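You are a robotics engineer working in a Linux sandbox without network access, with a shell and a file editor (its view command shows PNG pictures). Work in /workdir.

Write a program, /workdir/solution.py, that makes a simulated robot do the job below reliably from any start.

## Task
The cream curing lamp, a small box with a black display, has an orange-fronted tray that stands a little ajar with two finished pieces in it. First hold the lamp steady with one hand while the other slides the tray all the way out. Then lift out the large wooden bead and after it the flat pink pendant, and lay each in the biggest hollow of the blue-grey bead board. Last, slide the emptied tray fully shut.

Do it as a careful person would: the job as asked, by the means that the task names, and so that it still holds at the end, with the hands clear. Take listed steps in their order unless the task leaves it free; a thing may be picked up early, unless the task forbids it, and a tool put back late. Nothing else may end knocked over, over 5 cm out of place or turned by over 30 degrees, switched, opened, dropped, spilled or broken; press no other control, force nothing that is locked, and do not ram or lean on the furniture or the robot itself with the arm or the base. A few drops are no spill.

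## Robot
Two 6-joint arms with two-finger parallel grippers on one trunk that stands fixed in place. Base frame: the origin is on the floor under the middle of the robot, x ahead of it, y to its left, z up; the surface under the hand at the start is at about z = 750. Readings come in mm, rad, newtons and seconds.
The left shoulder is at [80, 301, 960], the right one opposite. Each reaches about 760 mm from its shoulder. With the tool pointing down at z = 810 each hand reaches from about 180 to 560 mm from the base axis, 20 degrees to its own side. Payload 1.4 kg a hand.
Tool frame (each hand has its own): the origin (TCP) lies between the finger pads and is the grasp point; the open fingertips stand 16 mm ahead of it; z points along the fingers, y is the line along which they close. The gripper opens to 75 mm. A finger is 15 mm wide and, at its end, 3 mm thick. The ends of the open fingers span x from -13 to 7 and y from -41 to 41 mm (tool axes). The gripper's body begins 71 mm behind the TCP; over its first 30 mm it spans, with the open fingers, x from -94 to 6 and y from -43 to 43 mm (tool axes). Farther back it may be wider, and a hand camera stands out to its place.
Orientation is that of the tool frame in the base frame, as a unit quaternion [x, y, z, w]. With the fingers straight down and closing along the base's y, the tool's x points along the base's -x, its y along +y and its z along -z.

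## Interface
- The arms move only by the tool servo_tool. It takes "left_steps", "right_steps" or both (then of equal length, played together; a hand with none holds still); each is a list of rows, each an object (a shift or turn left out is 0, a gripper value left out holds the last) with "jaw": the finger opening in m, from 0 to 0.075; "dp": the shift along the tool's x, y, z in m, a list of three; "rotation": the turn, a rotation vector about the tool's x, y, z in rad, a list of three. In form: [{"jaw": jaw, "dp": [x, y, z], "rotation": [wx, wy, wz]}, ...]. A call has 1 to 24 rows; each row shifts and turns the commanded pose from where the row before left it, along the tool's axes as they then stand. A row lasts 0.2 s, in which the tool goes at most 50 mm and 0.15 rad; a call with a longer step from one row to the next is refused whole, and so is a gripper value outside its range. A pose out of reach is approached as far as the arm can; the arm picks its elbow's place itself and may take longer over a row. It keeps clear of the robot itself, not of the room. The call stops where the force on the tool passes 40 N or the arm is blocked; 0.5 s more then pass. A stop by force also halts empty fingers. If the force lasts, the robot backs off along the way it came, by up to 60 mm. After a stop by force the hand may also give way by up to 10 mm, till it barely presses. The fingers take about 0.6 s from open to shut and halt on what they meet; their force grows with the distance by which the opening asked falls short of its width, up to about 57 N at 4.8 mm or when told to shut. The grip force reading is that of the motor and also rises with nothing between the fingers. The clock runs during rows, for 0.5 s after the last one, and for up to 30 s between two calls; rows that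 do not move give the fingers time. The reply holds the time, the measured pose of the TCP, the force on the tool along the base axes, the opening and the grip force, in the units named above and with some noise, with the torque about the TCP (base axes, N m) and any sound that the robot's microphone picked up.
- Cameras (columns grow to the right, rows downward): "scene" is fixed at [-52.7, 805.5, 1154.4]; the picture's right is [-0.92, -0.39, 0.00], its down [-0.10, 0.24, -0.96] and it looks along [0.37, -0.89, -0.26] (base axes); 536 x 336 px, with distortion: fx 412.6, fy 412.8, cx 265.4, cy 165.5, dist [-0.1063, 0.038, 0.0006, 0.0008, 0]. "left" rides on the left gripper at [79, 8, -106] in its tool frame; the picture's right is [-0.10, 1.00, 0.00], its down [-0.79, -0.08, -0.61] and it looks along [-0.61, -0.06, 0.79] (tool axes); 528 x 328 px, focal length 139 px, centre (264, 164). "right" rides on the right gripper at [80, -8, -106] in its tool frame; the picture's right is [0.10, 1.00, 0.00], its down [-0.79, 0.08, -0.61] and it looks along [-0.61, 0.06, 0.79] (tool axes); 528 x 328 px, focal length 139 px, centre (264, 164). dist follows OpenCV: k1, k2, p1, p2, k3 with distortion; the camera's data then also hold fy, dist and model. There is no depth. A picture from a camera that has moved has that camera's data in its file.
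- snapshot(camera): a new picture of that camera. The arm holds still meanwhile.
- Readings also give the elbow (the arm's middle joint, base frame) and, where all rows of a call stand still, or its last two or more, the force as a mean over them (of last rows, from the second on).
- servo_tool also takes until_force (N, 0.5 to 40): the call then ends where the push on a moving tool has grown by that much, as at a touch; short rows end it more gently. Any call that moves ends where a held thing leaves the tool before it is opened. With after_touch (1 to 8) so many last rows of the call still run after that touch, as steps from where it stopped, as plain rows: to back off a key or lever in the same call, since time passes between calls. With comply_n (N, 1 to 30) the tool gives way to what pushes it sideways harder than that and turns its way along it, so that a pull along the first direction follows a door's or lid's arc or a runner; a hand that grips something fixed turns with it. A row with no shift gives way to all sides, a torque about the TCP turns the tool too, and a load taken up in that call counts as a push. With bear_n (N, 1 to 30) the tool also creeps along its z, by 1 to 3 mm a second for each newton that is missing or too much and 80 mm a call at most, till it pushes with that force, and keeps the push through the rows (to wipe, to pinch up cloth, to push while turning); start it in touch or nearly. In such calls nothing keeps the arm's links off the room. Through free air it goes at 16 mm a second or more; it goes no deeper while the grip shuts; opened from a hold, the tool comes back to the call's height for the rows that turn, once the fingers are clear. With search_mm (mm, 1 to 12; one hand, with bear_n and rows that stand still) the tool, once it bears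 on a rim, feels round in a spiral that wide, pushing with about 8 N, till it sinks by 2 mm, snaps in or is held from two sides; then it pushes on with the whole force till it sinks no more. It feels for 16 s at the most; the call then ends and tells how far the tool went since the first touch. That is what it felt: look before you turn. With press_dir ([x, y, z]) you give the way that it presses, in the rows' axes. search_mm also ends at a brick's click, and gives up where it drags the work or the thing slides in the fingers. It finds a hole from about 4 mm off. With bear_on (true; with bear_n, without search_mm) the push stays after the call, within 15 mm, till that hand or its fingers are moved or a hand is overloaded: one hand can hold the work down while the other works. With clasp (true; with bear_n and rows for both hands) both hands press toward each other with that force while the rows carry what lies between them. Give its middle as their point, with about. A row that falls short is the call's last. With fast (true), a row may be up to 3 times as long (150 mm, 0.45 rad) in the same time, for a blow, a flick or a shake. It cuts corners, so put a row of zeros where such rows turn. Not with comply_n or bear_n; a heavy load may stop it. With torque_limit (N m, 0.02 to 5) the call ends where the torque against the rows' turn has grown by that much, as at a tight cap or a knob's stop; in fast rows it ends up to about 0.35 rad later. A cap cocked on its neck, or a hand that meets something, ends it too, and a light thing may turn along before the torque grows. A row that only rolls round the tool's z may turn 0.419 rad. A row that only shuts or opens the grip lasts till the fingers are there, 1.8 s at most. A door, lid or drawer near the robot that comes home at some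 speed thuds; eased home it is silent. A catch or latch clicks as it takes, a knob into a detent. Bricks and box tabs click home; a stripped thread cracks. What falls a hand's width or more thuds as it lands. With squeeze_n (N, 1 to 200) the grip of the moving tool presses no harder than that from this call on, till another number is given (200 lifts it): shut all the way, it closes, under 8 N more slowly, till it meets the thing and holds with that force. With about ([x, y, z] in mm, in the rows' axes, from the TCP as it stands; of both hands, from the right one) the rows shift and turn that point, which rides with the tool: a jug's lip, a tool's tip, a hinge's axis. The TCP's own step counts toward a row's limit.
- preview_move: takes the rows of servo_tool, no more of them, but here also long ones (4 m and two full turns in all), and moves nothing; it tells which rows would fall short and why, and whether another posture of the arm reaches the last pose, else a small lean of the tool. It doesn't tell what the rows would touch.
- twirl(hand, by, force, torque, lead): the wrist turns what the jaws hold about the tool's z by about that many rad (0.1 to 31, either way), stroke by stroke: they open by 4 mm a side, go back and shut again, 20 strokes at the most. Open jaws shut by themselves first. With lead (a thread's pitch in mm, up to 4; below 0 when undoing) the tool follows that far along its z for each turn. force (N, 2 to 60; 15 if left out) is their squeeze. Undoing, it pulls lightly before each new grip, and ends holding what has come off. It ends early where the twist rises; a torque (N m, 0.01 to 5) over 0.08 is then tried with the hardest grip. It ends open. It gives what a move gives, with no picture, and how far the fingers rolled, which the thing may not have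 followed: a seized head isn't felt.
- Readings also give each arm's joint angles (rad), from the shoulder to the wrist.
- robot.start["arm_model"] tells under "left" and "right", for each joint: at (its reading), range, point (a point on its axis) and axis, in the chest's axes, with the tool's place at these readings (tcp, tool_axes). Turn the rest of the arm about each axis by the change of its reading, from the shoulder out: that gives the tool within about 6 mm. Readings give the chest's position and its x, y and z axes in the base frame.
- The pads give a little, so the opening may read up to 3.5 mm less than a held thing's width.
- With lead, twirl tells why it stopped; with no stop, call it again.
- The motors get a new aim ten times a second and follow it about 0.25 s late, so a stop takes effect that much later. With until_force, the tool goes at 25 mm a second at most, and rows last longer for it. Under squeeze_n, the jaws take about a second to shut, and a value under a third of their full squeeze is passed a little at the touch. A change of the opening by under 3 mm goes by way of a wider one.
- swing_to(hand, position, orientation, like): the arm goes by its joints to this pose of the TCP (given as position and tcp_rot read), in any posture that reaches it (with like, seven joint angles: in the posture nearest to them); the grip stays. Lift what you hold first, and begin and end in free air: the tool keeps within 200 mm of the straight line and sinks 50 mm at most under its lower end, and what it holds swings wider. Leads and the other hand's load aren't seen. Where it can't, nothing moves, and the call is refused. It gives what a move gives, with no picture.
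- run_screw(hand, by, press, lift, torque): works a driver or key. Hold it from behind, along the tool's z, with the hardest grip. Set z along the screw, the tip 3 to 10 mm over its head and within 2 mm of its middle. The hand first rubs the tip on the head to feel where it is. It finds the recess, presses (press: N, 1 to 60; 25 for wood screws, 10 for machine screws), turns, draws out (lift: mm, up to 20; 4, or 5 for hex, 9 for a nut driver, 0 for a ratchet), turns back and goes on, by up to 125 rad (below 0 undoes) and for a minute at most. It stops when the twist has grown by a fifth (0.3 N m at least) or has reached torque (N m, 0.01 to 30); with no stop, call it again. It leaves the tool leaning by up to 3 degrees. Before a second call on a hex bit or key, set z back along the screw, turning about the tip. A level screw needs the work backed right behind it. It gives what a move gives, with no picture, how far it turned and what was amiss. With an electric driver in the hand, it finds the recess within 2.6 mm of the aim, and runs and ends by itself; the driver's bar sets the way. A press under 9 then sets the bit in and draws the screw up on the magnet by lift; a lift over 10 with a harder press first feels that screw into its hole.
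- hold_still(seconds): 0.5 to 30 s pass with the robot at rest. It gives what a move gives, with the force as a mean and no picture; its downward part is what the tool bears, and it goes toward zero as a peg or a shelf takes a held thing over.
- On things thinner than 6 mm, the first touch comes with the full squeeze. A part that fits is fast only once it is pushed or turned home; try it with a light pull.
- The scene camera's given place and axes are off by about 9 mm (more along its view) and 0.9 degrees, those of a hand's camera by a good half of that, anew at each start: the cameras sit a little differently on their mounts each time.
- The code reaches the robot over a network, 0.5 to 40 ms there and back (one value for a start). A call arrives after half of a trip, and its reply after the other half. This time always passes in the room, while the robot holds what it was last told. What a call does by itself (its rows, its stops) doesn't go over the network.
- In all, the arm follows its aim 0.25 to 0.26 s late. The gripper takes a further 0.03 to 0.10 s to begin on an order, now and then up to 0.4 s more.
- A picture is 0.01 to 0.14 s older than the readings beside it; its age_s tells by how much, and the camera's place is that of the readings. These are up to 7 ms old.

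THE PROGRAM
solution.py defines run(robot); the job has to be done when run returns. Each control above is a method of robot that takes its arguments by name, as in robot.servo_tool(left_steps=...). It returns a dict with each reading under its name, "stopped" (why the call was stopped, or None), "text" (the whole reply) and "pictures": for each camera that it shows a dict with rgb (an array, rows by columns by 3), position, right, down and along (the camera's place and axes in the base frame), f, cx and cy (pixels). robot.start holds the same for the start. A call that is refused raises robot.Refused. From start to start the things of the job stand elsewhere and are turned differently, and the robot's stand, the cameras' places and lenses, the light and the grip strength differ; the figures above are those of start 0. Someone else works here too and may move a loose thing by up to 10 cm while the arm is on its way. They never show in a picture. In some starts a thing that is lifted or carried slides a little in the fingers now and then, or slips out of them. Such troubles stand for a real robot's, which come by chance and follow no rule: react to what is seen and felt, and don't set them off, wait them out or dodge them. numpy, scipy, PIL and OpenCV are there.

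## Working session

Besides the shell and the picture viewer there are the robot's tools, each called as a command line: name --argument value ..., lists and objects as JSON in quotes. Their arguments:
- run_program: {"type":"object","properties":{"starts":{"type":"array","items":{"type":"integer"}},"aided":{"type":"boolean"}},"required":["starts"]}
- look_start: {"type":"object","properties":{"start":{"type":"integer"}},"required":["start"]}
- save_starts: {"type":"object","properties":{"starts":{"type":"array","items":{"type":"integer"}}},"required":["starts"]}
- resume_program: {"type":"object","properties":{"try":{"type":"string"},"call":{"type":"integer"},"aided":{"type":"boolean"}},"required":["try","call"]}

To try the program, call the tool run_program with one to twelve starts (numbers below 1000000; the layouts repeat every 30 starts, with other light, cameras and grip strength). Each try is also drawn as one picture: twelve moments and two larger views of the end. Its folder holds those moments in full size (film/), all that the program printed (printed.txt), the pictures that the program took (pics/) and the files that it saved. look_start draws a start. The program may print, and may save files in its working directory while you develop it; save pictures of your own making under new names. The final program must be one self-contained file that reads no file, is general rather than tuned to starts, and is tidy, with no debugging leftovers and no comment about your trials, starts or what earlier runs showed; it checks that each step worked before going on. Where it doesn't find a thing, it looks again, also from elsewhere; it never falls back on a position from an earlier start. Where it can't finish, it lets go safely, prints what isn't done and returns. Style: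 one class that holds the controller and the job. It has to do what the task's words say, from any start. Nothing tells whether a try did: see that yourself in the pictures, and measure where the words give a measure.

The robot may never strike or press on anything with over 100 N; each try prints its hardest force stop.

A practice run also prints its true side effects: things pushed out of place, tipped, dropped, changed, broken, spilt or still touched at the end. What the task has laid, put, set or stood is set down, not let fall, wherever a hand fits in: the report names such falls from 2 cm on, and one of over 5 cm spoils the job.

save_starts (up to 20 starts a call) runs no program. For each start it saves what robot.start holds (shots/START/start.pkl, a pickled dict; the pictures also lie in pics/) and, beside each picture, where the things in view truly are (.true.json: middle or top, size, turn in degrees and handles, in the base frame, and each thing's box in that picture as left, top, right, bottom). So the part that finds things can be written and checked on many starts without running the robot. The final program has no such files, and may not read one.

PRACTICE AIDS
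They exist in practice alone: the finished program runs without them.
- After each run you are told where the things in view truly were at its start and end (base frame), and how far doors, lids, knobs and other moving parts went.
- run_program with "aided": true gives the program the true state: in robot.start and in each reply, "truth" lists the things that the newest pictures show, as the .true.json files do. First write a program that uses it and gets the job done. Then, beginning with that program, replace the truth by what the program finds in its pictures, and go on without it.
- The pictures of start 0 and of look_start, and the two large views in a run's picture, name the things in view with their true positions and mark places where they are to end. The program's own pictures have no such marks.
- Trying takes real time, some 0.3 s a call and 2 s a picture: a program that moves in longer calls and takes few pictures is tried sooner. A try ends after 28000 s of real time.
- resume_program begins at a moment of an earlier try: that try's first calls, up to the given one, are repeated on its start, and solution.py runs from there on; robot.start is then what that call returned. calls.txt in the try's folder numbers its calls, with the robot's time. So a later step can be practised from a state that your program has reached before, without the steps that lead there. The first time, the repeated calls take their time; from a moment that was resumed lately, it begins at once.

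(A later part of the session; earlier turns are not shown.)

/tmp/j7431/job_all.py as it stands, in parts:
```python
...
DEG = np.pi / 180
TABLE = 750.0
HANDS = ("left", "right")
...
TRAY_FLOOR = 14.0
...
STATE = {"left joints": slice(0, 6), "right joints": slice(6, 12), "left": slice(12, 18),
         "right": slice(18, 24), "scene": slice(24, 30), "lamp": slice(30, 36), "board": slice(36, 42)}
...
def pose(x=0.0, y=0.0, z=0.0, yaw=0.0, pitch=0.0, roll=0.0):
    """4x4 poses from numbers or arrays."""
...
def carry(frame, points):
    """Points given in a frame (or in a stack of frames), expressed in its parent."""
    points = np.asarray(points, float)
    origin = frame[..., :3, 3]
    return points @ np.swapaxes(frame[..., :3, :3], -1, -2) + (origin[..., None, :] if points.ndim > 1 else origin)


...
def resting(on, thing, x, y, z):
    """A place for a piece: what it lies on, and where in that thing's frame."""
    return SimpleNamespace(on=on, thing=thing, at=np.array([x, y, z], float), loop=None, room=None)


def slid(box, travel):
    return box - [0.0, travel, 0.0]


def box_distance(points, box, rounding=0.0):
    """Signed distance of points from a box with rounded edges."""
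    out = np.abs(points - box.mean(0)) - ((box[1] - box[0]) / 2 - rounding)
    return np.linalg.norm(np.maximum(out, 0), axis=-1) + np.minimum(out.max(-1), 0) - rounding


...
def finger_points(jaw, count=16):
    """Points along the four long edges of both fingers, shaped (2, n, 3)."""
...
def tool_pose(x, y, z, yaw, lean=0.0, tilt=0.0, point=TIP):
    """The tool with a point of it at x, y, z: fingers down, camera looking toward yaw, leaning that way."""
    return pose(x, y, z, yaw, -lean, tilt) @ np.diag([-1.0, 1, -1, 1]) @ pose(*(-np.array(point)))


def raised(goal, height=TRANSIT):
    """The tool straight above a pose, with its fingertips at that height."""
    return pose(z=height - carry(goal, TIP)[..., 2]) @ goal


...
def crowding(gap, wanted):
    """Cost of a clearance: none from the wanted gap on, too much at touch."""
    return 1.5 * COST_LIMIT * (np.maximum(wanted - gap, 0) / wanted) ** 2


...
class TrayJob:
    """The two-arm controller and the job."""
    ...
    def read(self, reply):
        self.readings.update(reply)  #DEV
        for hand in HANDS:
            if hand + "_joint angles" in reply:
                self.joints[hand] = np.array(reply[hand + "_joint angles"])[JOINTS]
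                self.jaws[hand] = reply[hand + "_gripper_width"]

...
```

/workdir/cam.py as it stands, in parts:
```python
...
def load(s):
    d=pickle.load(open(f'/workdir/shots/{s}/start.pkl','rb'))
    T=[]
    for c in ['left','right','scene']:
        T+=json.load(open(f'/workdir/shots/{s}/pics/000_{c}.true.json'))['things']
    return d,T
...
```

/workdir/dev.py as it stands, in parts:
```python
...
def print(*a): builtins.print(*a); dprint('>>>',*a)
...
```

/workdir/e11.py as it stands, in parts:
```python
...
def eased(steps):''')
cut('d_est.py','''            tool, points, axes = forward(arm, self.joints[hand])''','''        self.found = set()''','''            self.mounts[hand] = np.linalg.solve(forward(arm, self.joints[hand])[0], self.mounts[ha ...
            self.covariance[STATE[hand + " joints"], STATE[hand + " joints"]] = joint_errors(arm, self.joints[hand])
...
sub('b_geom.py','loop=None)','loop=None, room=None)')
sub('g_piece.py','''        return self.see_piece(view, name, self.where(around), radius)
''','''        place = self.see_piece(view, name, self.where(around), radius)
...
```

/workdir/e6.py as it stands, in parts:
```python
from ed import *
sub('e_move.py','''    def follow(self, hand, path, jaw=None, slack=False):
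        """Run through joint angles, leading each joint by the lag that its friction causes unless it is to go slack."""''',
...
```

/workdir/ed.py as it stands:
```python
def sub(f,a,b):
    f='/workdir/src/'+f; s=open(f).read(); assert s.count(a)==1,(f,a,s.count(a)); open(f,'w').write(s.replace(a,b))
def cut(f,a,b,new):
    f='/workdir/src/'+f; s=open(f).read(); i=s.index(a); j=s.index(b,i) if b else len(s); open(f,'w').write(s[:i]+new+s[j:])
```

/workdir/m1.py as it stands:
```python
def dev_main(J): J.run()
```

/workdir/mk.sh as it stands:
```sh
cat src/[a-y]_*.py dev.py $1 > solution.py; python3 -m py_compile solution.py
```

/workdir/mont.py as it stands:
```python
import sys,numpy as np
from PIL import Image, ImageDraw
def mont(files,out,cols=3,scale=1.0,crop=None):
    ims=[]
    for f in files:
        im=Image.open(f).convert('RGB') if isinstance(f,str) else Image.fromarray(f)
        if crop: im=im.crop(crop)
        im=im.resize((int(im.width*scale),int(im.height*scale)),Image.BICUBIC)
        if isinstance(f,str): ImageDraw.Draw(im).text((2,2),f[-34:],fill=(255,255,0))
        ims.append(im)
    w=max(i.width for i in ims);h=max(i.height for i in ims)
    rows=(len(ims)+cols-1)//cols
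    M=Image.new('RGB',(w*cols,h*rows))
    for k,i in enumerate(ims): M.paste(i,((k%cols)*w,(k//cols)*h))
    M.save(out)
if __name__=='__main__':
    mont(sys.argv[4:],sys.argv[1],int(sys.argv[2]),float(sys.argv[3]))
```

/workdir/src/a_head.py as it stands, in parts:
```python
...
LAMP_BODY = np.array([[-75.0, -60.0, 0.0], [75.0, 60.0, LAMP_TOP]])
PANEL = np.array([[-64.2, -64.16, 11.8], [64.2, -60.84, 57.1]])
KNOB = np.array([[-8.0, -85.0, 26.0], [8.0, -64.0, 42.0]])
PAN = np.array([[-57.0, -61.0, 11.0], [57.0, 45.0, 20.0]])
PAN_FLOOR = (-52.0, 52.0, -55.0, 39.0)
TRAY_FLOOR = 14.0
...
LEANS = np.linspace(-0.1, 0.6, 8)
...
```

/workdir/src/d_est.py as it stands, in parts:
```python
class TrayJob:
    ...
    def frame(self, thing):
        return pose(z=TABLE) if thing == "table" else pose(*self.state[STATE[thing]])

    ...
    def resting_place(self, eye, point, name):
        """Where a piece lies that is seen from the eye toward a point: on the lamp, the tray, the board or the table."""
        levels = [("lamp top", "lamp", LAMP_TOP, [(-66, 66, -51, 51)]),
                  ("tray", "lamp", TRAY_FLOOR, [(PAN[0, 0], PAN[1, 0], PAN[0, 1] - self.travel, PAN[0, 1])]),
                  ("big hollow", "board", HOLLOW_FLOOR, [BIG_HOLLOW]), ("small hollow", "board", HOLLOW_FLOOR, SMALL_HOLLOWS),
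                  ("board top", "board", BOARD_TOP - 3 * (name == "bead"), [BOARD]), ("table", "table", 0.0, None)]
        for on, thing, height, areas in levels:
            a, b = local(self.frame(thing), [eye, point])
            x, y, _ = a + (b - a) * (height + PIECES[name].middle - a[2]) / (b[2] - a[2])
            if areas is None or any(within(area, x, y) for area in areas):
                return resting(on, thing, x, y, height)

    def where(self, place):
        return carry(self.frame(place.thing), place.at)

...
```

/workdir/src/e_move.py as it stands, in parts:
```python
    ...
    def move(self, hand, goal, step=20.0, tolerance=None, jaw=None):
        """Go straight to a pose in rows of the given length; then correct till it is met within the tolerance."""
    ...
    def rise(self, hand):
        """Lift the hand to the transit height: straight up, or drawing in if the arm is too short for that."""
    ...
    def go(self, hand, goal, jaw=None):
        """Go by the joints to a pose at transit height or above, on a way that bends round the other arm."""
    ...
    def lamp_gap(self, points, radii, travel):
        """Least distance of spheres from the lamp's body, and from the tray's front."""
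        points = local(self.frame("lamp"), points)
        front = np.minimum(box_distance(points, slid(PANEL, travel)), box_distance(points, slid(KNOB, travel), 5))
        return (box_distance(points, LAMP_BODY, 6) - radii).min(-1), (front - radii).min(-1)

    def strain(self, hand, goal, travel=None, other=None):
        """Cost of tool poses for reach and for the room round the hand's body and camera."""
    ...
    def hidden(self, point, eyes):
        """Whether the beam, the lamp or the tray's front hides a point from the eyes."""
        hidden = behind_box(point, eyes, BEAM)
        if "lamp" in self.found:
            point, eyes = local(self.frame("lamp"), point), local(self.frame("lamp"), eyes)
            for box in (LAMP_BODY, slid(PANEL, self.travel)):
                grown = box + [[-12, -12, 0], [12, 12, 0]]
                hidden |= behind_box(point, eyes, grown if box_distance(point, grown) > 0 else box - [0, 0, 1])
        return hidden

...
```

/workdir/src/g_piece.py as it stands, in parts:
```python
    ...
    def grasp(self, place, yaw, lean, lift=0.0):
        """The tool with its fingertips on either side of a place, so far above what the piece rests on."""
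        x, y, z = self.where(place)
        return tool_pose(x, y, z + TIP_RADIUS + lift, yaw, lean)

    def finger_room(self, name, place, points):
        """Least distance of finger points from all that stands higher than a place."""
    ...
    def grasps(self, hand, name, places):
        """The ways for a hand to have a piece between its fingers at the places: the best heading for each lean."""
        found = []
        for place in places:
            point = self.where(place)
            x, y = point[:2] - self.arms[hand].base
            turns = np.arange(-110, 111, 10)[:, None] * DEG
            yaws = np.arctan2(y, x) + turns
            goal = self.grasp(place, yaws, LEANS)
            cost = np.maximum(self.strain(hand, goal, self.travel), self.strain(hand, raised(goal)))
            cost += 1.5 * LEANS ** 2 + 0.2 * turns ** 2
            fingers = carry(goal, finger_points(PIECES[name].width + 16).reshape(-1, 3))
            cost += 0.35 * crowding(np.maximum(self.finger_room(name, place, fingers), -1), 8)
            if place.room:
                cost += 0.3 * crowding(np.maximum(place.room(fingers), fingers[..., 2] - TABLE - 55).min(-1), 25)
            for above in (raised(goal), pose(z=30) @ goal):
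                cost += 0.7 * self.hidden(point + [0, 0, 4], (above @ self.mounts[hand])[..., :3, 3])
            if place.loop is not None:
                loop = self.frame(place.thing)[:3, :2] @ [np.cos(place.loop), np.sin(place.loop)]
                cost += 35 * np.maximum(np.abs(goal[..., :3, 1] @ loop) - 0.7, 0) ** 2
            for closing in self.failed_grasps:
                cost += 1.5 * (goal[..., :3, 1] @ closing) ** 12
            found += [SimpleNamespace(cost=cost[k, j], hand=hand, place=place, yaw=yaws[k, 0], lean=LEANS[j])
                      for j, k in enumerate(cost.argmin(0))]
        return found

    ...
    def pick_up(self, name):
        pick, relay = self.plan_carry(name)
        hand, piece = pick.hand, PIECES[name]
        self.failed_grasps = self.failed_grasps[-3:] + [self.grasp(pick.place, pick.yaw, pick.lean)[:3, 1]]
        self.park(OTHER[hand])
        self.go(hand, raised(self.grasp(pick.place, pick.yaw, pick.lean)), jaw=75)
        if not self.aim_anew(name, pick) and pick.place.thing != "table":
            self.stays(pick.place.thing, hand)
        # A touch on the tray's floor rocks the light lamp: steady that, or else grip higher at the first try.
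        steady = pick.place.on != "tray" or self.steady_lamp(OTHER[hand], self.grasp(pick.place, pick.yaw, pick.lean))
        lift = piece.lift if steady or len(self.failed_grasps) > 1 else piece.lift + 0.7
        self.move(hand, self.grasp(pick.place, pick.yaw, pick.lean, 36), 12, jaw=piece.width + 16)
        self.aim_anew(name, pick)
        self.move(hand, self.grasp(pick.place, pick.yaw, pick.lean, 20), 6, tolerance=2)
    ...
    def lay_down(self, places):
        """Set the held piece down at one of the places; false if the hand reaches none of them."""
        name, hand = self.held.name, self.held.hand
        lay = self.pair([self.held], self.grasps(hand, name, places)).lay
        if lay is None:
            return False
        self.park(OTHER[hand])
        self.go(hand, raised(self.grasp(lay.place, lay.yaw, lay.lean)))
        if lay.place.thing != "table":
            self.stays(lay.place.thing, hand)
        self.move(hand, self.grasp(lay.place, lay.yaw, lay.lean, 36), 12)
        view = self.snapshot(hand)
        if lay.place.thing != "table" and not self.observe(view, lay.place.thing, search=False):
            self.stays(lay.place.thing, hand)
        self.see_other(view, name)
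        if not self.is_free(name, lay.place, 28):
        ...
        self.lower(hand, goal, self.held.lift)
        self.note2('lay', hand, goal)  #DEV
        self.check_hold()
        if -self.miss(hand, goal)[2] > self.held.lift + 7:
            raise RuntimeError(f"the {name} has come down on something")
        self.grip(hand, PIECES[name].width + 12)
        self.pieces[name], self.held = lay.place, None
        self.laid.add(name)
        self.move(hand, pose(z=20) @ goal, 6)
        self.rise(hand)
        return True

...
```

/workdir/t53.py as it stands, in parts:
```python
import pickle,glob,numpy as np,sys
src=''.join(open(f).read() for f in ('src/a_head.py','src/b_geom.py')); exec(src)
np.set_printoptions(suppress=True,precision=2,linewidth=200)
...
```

```bash
cd /workdir && cat t34.py; grep -n "piece .* bead" runs/034_start109/dev.txt | sed -n 4,12p | cut -c1-220
```

```text
"""pictures of a run at log indices: run i1 i2 ... (crop option c=x,y,w,h)"""
import pickle,sys,numpy as np,cv2
from mont import mont
log=pickle.load(open(f'runs/{sys.argv[1]}/log.pkl','rb')); ims=[]
for a in sys.argv[2:]:
    i=int(a)
    while not log[i][2].get('pictures'): i-=1
    for c,p in log[i][2]['pictures'].items():
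        im=p['rgb'][:328,:528].copy(); cv2.putText(im,f'{i} {c}',(4,14),0,.5,(255,255,0),1); ims.append(im); break
mont(ims,'/tmp/a.png',2 if len(ims)<=4 else 3,1.5 if len(ims)<=4 else 1)
47:[120 t171] piece right bead -- ['0.33 0.09 0.96 0.69 0.00 0.16 0.19', '0.38 0.11 0.53 0.75 0.00 0.16 0.07', '0.21 0.04 0.68 0.41 0.00 0.09 0.15']
51:[128 t183] piece left bead table [482.3  91.6   0. ] loop None err [  7.3  -3.4 -23. ] 1 ['0.37 0.01 1.17 0.75 0.00 0.18 0.16', '0.32 -0.04 0.54 0.97 0.00 0.17 0.13', '0.09 0.00 1.04 0.34 0.00 0.13 0.23']
55:[134 t188] piece left bead -- ['0.13 -0.10 0.60 0.72 0.00 0.08 0.18']
59:[140 t191] piece left bead -- ['0.32 -0.08 0.58 0.88 0.00 0.15 0.09', '0.42 0.16 0.62 0.69 0.00 0.31 0.28', '0.46 0.30 1.11 0.47 0.00 0.44 0.30']
63:[149 t206] piece right bead -- ['0.29 0.26 1.10 0.22 0.00 0.12 0.05', '0.26 0.00 0.98 0.22 0.00 0.11 0.06', '0.29 0.29 1.05 0.22 0.00 0.12 0.04']
67:[156 t212] piece right bead -- ['0.47 0.16 0.53 0.69 0.00 0.23 0.21', '0.26 0.01 1.04 0.81 0.00 0.10 0.06', '0.32 0.17 1.10 0.44 0.00 0.13 0.02']
71:[164 t224] piece left bead -- ['0.29 -0.10 0.66 0.81 0.00 0.18 0.08', '0.23 0.23 1.41 0.31 0.00 0.09 0.03', '0.23 -0.02 1.12 0.56 0.00 0.09 0.09']
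75:[170 t228] piece left bead table [486.9  83.    0. ] loop None err [ 11.9 -12.  -23. ] 1 ['0.51 0.07 0.98 0.59 0.00 0.43 0.03', '0.43 0.05 0.97 0.56 0.00 0.48 0.04', '0.46 0.04 1.00 0.69 0.00 0.44 0.03']
79:[177 t236] piece left bead -- ['0.29 0.06 0.62 0.78 0.00 0.15 0.16']
```

```bash
cd /workdir && cat m2.py | head -30; cat fk.sh; python3 - <<'E'
from ed import *
sub('a_head.py','''PANEL = np.array(''','''# The body round the tray's opening: its roof, back and cheeks.
LAMP_PARTS = LAMP_BODY + [[[0, 0, 52], [0, 0, 0]], [[0, 24, 0], [0, 0, 0]], [[0, 0, 0], [-133, 0, 0]], [[133, 0, 0], [0, 0, 0]]]
PANEL = np.array(''')
sub('a_head.py','PAN_FLOOR = (-52.0, 52.0, -55.0, 39.0)','PAN_FLOOR = (-52.0, 52.0, -55.0, 43.0)')
sub('e_move.py','''        return (box_distance(points, LAMP_BODY, 6) - radii).min(-1), (front - radii).min(-1)''',
'''        body = np.min([box_distance(points, part, 6) for part in LAMP_PARTS], 0)
        return (body - radii).min(-1), (front - radii).min(-1)''')
sub('e_move.py','for box in (LAMP_BODY, slid(PANEL, self.travel)):','for box in (*LAMP_PARTS, slid(PANEL, self.travel)):')
sub('d_est.py','''[(PAN[0, 0], PAN[1, 0], PAN[0, 1] - self.travel, PAN[0, 1])]''','''[slid(PAN, self.travel)[:, :2].T.ravel()]''')
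sub('g_piece.py','''        x, y, z = self.where(place)
        return tool_pose(''','''        # The way up from the back of the tray leads round the lamp's roof.
        detour = max(place.at[1] - LAMP_BODY[0, 1] + 18, 0) * min(lift / 20, 1) if place.on == "tray" else 0
        x, y, z = carry(self.frame(place.thing), place.at - [0, detour, 0])
        return tool_pose(''')
sub('g_piece.py','''            cost = np.maximum(self.strain(hand, goal, self.travel), self.strain(hand, raised(goal)))
''','''            over = self.grasp(place, yaws, LEANS, 36)
            cost = np.maximum(self.strain(hand, goal, self.travel), self.strain(hand, raised(over)))
''')
sub('g_piece.py','for above in (raised(goal), pose(z=30) @ goal):','for above in (raised(over), over):')
sub('g_piece.py','self.go(hand, raised(self.grasp(pick.place, pick.yaw, pick.lean)), jaw=75)','self.go(hand, raised(self.grasp(pick.place, pick.yaw, pick.lean, 36)), jaw=75)')
sub('g_piece.py','self.go(hand, raised(self.grasp(lay.place, lay.yaw, lay.lean)))','self.go(hand, raised(self.grasp(lay.place, lay.yaw, lay.lean, 36)))')
sub('g_piece.py','self.move(hand, pose(z=20) @ goal, 6)\n        self.rise(hand)\n        return True','self.move(hand, self.grasp(lay.place, lay.yaw, lay.lean, 20), 6)\n        self.rise(hand)\n        return True')
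E
grep -n "PAN\b\|PAN\[" src/*.py | cut -c1-160; sed -n 60,68p runs/034_start109/calls.txt | tr '\n' ';'; python3 - <<'E'
import pickle
log=pickle.load(open('/workdir/runs/034_start109/log.pkl','rb')); c=0
for i,(n,k,r) in enumerate(log):
    if n in('servo_tool','snapshot','hold_still','swing_to'):
        c+=1
        if 108<=i<=121: print(c,i,n,k.get('camera'),r.get('time_s'))
E
```

```text
def dev_main(J): pass
def run(robot):
    r=robot.snapshot(camera='scene'); r2=robot.snapshot(camera='right')
    print([(t['name'][-5:],t['centre'],t.get('yaw'),t.get('tilt'),t.get('now')) for t in r['truth']+r2['truth'] if t['name'] in('uv resin lamp','uv resin lamp plug','uv resin lamp cord','uv lamp tray')])
(OMP_NUM_THREADS=1 python3 fake.py $(seq 0 14) > /tmp/f1.txt 2>&1 &  OMP_NUM_THREADS=1 python3 fake.py $(seq 15 29) > /tmp/f2.txt 2>&1; wait); cat /tmp/f1.txt /tmp/f2.txt | sed -e 's/The job is done.//' -e 's/relay[^;]*; //g' -e 's/calls.*cpu[0-9]*//' -e 's/\(stead [a-z]* [0-9.]*\) [0-9.]*/\1/g' -e 's/\(carry [a-z]* [0-9.]*\) [0-9. -]*/\1/g' -e 's/left/L/g' -e 's/right/R/g' -e 's/shut  [0-9.]* [LR]; //g' | tr -d '\n' | sed -e 's/blind \([0-9]\)0\?/\n/g' | cut -c1-230
src/a_head.py:36:PAN = np.array([[-57.0, -61.0, 11.0], [57.0, 45.0, 20.0]])
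src/c_vision.py:112:    hidden = behind_box(edges[:, :3], eye, LAMP_BODY + [[2], [-2]]) | behind_box(edges[:, :3], eye, slid(PAN, travel))
src/d_est.py:224:                  ("tray", "lamp", TRAY_FLOOR, [slid(PAN, self.travel)[:, :2].T.ravel()]),
src/g_piece.py:58:            gaps.append(np.maximum(inside, there[..., 2] - PAN[1, 2]).min(-1))
60 132.2 s servo_tool;61 134.2 s hold_still;62 134.2 s snapshot;63 136.6 s servo_tool;64 138.6 s hold_still;65 138.6 s snapshot;66 140.2 s servo_tool;67 141.5 s servo_tool;68 143.2 s servo_tool;74 108 servo_tool None 157.1
75 109 servo_tool None 158.1
76 110 servo_tool None 160.2
77 111 servo_tool None 161.1
78 112 servo_tool None 164.4
79 113 hold_still None 166.4
80 114 swing_to None 167.3
81 115 servo_tool None 169.3
82 116 hold_still None 171.3
83 117 snapshot right None
```

```bash
cd /workdir && sh mk.sh m1.py && sed -n 1,25p offline.py | cut -c1-220 && cat > t54.py <<'E'
from offline import *
import glob,json
for s in range(30):
    st=pickle.load(open(f'shots/{s}/start.pkl','rb'))
    class R: start=st; Refused=Exception
    J=TrayJob(R)
    T={}
    for f in glob.glob(f'shots/{s}/**/*.true.json',recursive=True):
        d=json.load(open(f)); d=d if isinstance(d,list) else [v for v in d.values() if isinstance(v,list)][0]
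        for t in d: T[t['name']]=t
    if 'uv resin lamp' not in T: print(s,'-'); continue
    l=T['uv resin lamp']; J.state[STATE['lamp']]=[*l['centre'][:2],TABLE,l['yaw']*DEG,0,0]; J.found.add('lamp'); J.travel=95
    o=[]
    for x,y in ((-22,-117),(0,-72),(0,-66),(0,-60),(-42,-60),(42,-60),(0,-142),(42,-142)):
        p=resting('tray','lamp',x,y,TRAY_FLOOR)
        o.append('%5.1f'%min(g.cost for h in HANDS for g in J.grasps(h,'bead',[p])))
    print(s,l['yaw'],*o)
E
python3 t54.py
```

```text
import sys,pickle,glob,os,time,json
import numpy as np, cv2
from types import SimpleNamespace
from mont import mont
np.set_printoptions(suppress=True,precision=1,linewidth=220)
src=''.join(open(f).read() for f in sorted(glob.glob('/workdir/src/[a-y]_*.py')))
os.makedirs(f'/tmp/j{os.getpid()}',exist_ok=True); open(f'/tmp/j{os.getpid()}/job_all.py','w').write(src); sys.path.insert(0,f'/tmp/j{os.getpid()}')
from job_all import *
import job_all
def tr(T,n): return [t for t in T if t['name']==n][0]
def true_frames(T):
    out={}
    for k,n in(('lamp','uv resin lamp'),('board','near bead board')):
        t=[t for t in T if t['name']==n]
        if t: out[k]=pose(*t[0]['centre'][:2],750,t[0]['yaw']*DEG)
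    return out
def err(J,k,F):
    v=J.state[STATE[k]]; return np.r_[v[:3]-F[k][:3,3],wrap(v[3]-np.arctan2(F[k][1,0],F[k][0,0]))/DEG,v[4:]/DEG]
def draw(view,fits,s=2):
    im=view.picture['rgb'].copy(); im[view.free<.5]=(im[view.free<.5]*.6+[60,0,0]).astype(np.uint8)
    im=cv2.resize(im,None,fx=s,fy=s,interpolation=cv2.INTER_CUBIC)
    for thing,f in fits:
        eye=local(f.frame,(0,0,0)); O=[o for _,o,_ in (lamp_outline if thing=='lamp' else board_outline)(eye,True)]
        if f.travel is not None: O.append(panel_outline(eye,f.travel))
        for x in (project(view.picture,carry(f.frame,np.vstack(O)[:,:3]))+.5)*s:
0 -105.0   0.4   8.2   8.3   8.4   8.5   8.4   5.4   8.2
1 88.0   0.5   9.4  13.0  17.7  16.7  11.3   8.3   8.1
2 -148.0   0.2   7.6   8.4   8.4   8.4   8.7   5.0   8.4
3 -177.0   0.0   2.0   4.7   9.0   8.8   8.8   5.5   8.0
4 -147.0   0.0   1.7   4.0   8.6   8.7   8.7   4.8   8.0
5 119.0   0.4   8.3  12.5  17.0  16.4  14.0   8.3   8.1
6 -4.0   0.1   1.6   4.0   8.8   8.4   8.5   4.7   8.0
7 -127.0   0.2   8.2   8.3   8.4   8.7   8.7   6.2   8.4
8 9.0   0.2   1.6   4.5   8.8   8.5   8.8   4.9   8.0
9 -5.0   0.2   1.6   2.9   8.7   8.8   8.4   5.2   8.0
10 -123.0   0.0   2.0   5.4   8.7   8.4   8.4   5.8   8.0
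11 -13.0   0.3   1.6   3.0   8.7   9.5   8.5   4.6   8.0
12 -151.0   0.2   8.3   8.4   8.8   8.6   8.5   5.0   8.1
13 141.0   0.1   1.7   3.3   9.7   9.7   9.7   6.9   8.0
14 -59.0   0.1   3.1   8.4   8.4   8.7   8.6   5.9   8.1
15 173.0   0.0   2.9   8.5   8.7   8.7   8.7   6.1   8.0
16 -87.0   0.2   8.3   8.4   8.7   8.4   8.4   4.7   8.1
17 134.0   0.0   1.8   4.1   9.2   9.2   9.2   5.5   8.0
18 -77.0   0.1   8.3   8.4   8.5   8.8   8.5   6.5   8.1
19 -89.0   0.2   8.3   8.4   8.7   8.4   8.4   4.7   8.1
20 159.0   0.0   1.7   5.5   8.9   8.8   8.6   6.7   8.0
21 -11.0   0.1   8.3   8.4   8.8   8.5   8.5   6.7   8.1
22 123.0   0.0   1.4   3.2   9.0   9.0   9.0   5.3   8.0
23 118.0   0.0   1.4   2.9   9.2   9.1   9.2   6.7   8.0
24 -179.0   0.0   2.2   4.0   8.8   8.7   8.7   7.1   8.0
25 -118.0   0.3   8.2   8.3   8.5   8.7   8.4   4.6   8.3
26 -3.0   0.1   1.7   4.7   8.7   8.4   8.4   4.7   8.0
27 153.0   0.0   2.0   5.1   9.0   8.9   8.8   5.9   8.0
28 -111.0   0.4   8.2   8.3   8.7   8.4   8.4   6.3   8.1
29 10.0   0.1   1.5   5.1   8.8   8.6   8.5   6.6   8.0
```

```bash
cd /workdir && python3 - <<'E'
from ed import *
sub('g_piece.py','''            cost += 0.35 * crowding(np.maximum(self.finger_room(name, place, fingers), -1), 8)
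''','''            room = self.finger_room(name, place, fingers)
            cost += 0.35 * crowding(np.maximum(room, 0), 8) + 0.9 * np.maximum(-room, 0)
''')
E
python3 - <<'E'
s=open('/workdir/t54.py').read()
s=s.replace("o.append('%5.1f'%min(g.cost for h in HANDS for g in J.grasps(h,'bead',[p])))","g=min((g for h in HANDS for g in J.grasps(h,'bead',[p])),key=lambda g:g.cost); o.append('%4.1f/%+3.0f'%(g.cost,J.finger_room('bead',p,carry(J.grasp(p,g.yaw,g.lean),finger_points(35).reshape(-1,3)))))")
s=s.replace("(-22,-117),","").replace("range(30)","range(0,30,2)")
open('/workdir/t54.py','w').write(s)
E
python3 t54.py
```

```text
0 -105.0  8.2/ -1 12.7/ -6 15.6/-10 15.7/-10 15.5/-10  5.4/ +2 12.0/ -6
2 -148.0  7.6/ +1 12.8/ -6 15.6/-10 15.6/-10 16.6/-10  5.0/ +2 12.3/ -6
4 -147.0  1.7/+10  4.0/ +3 10.9/ -3 13.8/ -6 16.5/-10  4.8/ +2 11.9/ -6
6 -4.0  1.6/ +9  4.0/ +3 10.9/ -3 13.5/ -6 13.9/ -6  4.7/ +2 11.2/ -5
8 9.0  1.6/ +9  4.5/ +3 11.4/ -4 13.5/ -6 13.6/ -6  4.9/ +2 11.0/ -5
10 -123.0  2.0/ +9  5.4/ +2 12.3/ -4 14.0/ -6 14.1/ -6  5.8/ +1 11.7/ -6
12 -151.0 10.0/ -3 13.5/ -7 16.1/-10 15.8/-10 15.6/-10  5.0/ +2 11.9/ -6
14 -59.0  3.1/ +5  9.8/ -1 15.6/-10 15.9/-10 15.8/-10  5.9/ +1 11.3/ -5
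16 -87.0  9.6/ -3 13.5/ -7 16.2/-10 15.5/-10 15.6/-10  4.7/ +2 11.8/ -5
18 -77.0  7.8/ -1 12.8/ -6 15.7/-10 15.9/-10 15.7/-10  6.5/ +1 11.5/ -5
20 159.0  1.7/ +7  5.5/ +2 12.4/ -4 14.1/ -6 13.3/ -6  6.7/ +1 11.4/ -5
22 123.0  1.4/ +8  3.2/ +4 10.0/ -2 13.3/ -6 13.7/ -6  5.3/ +2 11.2/ -5
24 -179.0  2.2/+10  4.0/ +4 11.0/ -3 14.1/ -6 14.8/ -6  7.1/ +1 11.7/ -6
26 -3.0  1.7/ +8  4.7/ +3 10.5/ -3 13.8/ -6 13.6/ -6  4.7/ +2 11.1/ -5
28 -111.0  9.8/ -3 13.5/ -7 16.1/-10 15.5/-10 15.5/-10  6.3/ +1 12.0/ -6
```

```bash
cd /workdir && python3 - <<'E'
from ed import *
sub('a_head.py','''# The body round the tray's opening: its roof, back and cheeks.
LAMP_PARTS = LAMP_BODY + [[[0, 0, 52], [0, 0, 0]], [[0, 24, 0], [0, 0, 0]], [[0, 0, 0], [-133, 0, 0]], [[133, 0, 0], [0, 0, 0]]]
''','')
sub('e_move.py','''        body = np.min([box_distance(points, part, 6) for part in LAMP_PARTS], 0)
        return (body - radii).min(-1), (front - radii).min(-1)''','''        return (box_distance(points, LAMP_BODY, 6) - radii).min(-1), (front - radii).min(-1)''')
sub('e_move.py','for box in (*LAMP_PARTS, slid(PANEL, self.travel)):','for box in (LAMP_BODY, slid(PANEL, self.travel)):')
sub('g_piece.py','''        # The way up from the back of the tray leads round the lamp's roof.
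        detour = max(place.at[1] - LAMP_BODY[0, 1] + 18, 0) * min(lift / 20, 1) if place.on == "tray" else 0
        x, y, z = carry(self.frame(place.thing), place.at - [0, detour, 0])
''','''        x, y, z = self.where(place)
''')
sub('g_piece.py','''            over = self.grasp(place, yaws, LEANS, 36)
            cost = np.maximum(self.strain(hand, goal, self.travel), self.strain(hand, raised(over)))
''','''            cost = np.maximum(self.strain(hand, goal, self.travel), self.strain(hand, raised(goal)))
''')
sub('g_piece.py','for above in (raised(over), over):','for above in (raised(goal), pose(z=30) @ goal):')
sub('g_piece.py','self.go(hand, raised(self.grasp(pick.place, pick.yaw, pick.lean, 36)), jaw=75)','self.go(hand, raised(self.grasp(pick.place, pick.yaw, pick.lean)), jaw=75)')
sub('g_piece.py','self.go(hand, raised(self.grasp(lay.place, lay.yaw, lay.lean, 36)))','self.go(hand, raised(self.grasp(lay.place, lay.yaw, lay.lean)))')
sub('g_piece.py','self.move(hand, self.grasp(lay.place, lay.yaw, lay.lean, 20), 6)\n        self.rise(hand)\n        return True','self.move(hand, pose(z=20) @ goal, 6)\n        self.rise(hand)\n        return True')
sub('g_piece.py','0.9 * np.maximum(-room, 0)','0.6 * np.maximum(-room, 0)')
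E
diff -r src_bak5 src | grep '^[<>]' | cut -c1-170; sh mk.sh m1.py; python3 t54.py | head -6
```

```text
< PAN_FLOOR = (-52.0, 52.0, -55.0, 39.0)
> PAN_FLOOR = (-52.0, 52.0, -55.0, 43.0)
<                   ("tray", "lamp", TRAY_FLOOR, [(PAN[0, 0], PAN[1, 0], PAN[0, 1] - self.travel, PAN[0, 1])]),
>                   ("tray", "lamp", TRAY_FLOOR, [slid(PAN, self.travel)[:, :2].T.ravel()]),
<     def hold_lamp(self, hand, hold):
<         """Press the shut fingertips on the lamp's top."""
>     def hold_lamp(self, hand, hold, depth):
>         """Press the shut fingertips on the lamp's top, by aiming that far below it."""
<         self.move(hand, pose(z=-12) @ goal, 4)
>         self.move(hand, pose(z=-depth) @ goal, 4)
<     def steady_lamp(self, hand, tools):
<         """Hold the light lamp, which a touch on its tray rocks or shifts, if there is room beside the other hand's poses."""
<         hold, cost = self.plan_hold(hand, np.array(tools))
>     def steady_lamp(self, hand, grasp):
>         """Rest a hand on the lamp if there is room beside the other hand's grasp; true in that case."""
>         hold, cost = self.plan_hold(hand, grasp[None])
<         if cost > COST_LIMIT / 3 or not self.attempt(self.hold_lamp, hand, hold):
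>         steady = cost < COST_LIMIT / 3 and self.attempt(self.hold_lamp, hand, hold, 8)
>         if not steady:
>         return steady
<         self.hold_lamp(plan.holder, plan.hold)
>         self.hold_lamp(plan.holder, plan.hold, 12)
<         self.steady_lamp(OTHER[hand], [lamp @ clear @ out, lamp @ shut])
<         lamp = self.frame("lamp")
<         self.park(OTHER[hand])
<             cost += 0.35 * crowding(np.maximum(self.finger_room(name, place, fingers), -1), 8)
>             room = self.finger_room(name, place, fingers)
>             cost += 0.35 * crowding(np.maximum(room, 0), 8) + 0.6 * np.maximum(-room, 0)
<         if pick.place.on == "tray":
<             self.steady_lamp(OTHER[hand], [self.grasp(pick.place, pick.yaw, pick.lean)])
>         # A touch on the tray's floor rocks the light lamp: steady that, or else grip higher at the first try.
>         steady = pick.place.on != "tray" or self.steady_lamp(OTHER[hand], self.grasp(pick.place, pick.yaw, pick.lean))
>         lift = piece.lift if steady or len(self.failed_grasps) > 1 else piece.lift + 0.7
<         self.lower(hand, goal, piece.lift)
>         self.lower(hand, goal, lift)
0 -105.0  7.8/ -1 10.8/ -6 14.0/-12 14.2/-12 13.8/-11  5.4/ +2 10.2/ -6
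2 -148.0  7.3/ +1 10.9/ -6 14.0/-12 14.0/-11 15.4/-14  5.0/ +2 10.4/ -6
4 -147.0  2.1/ +6  8.2/ -0 12.1/ -7 12.5/ -7 15.7/ -6  4.8/ +2 10.1/ -6
6 -4.0  2.0/ +6  8.1/ -0 12.1/ -7 11.7/ -6 12.4/ -7  4.7/ +2  9.6/ -5
8 9.0  2.1/ +6  8.3/ -1 12.4/ -7 11.6/ -6 11.7/ -6  4.9/ +2  9.5/ -5
10 -123.0  2.7/ +5  8.9/ -1 13.1/ -7 12.4/ -7 12.5/ -7  5.8/ +1  9.9/ -6
```

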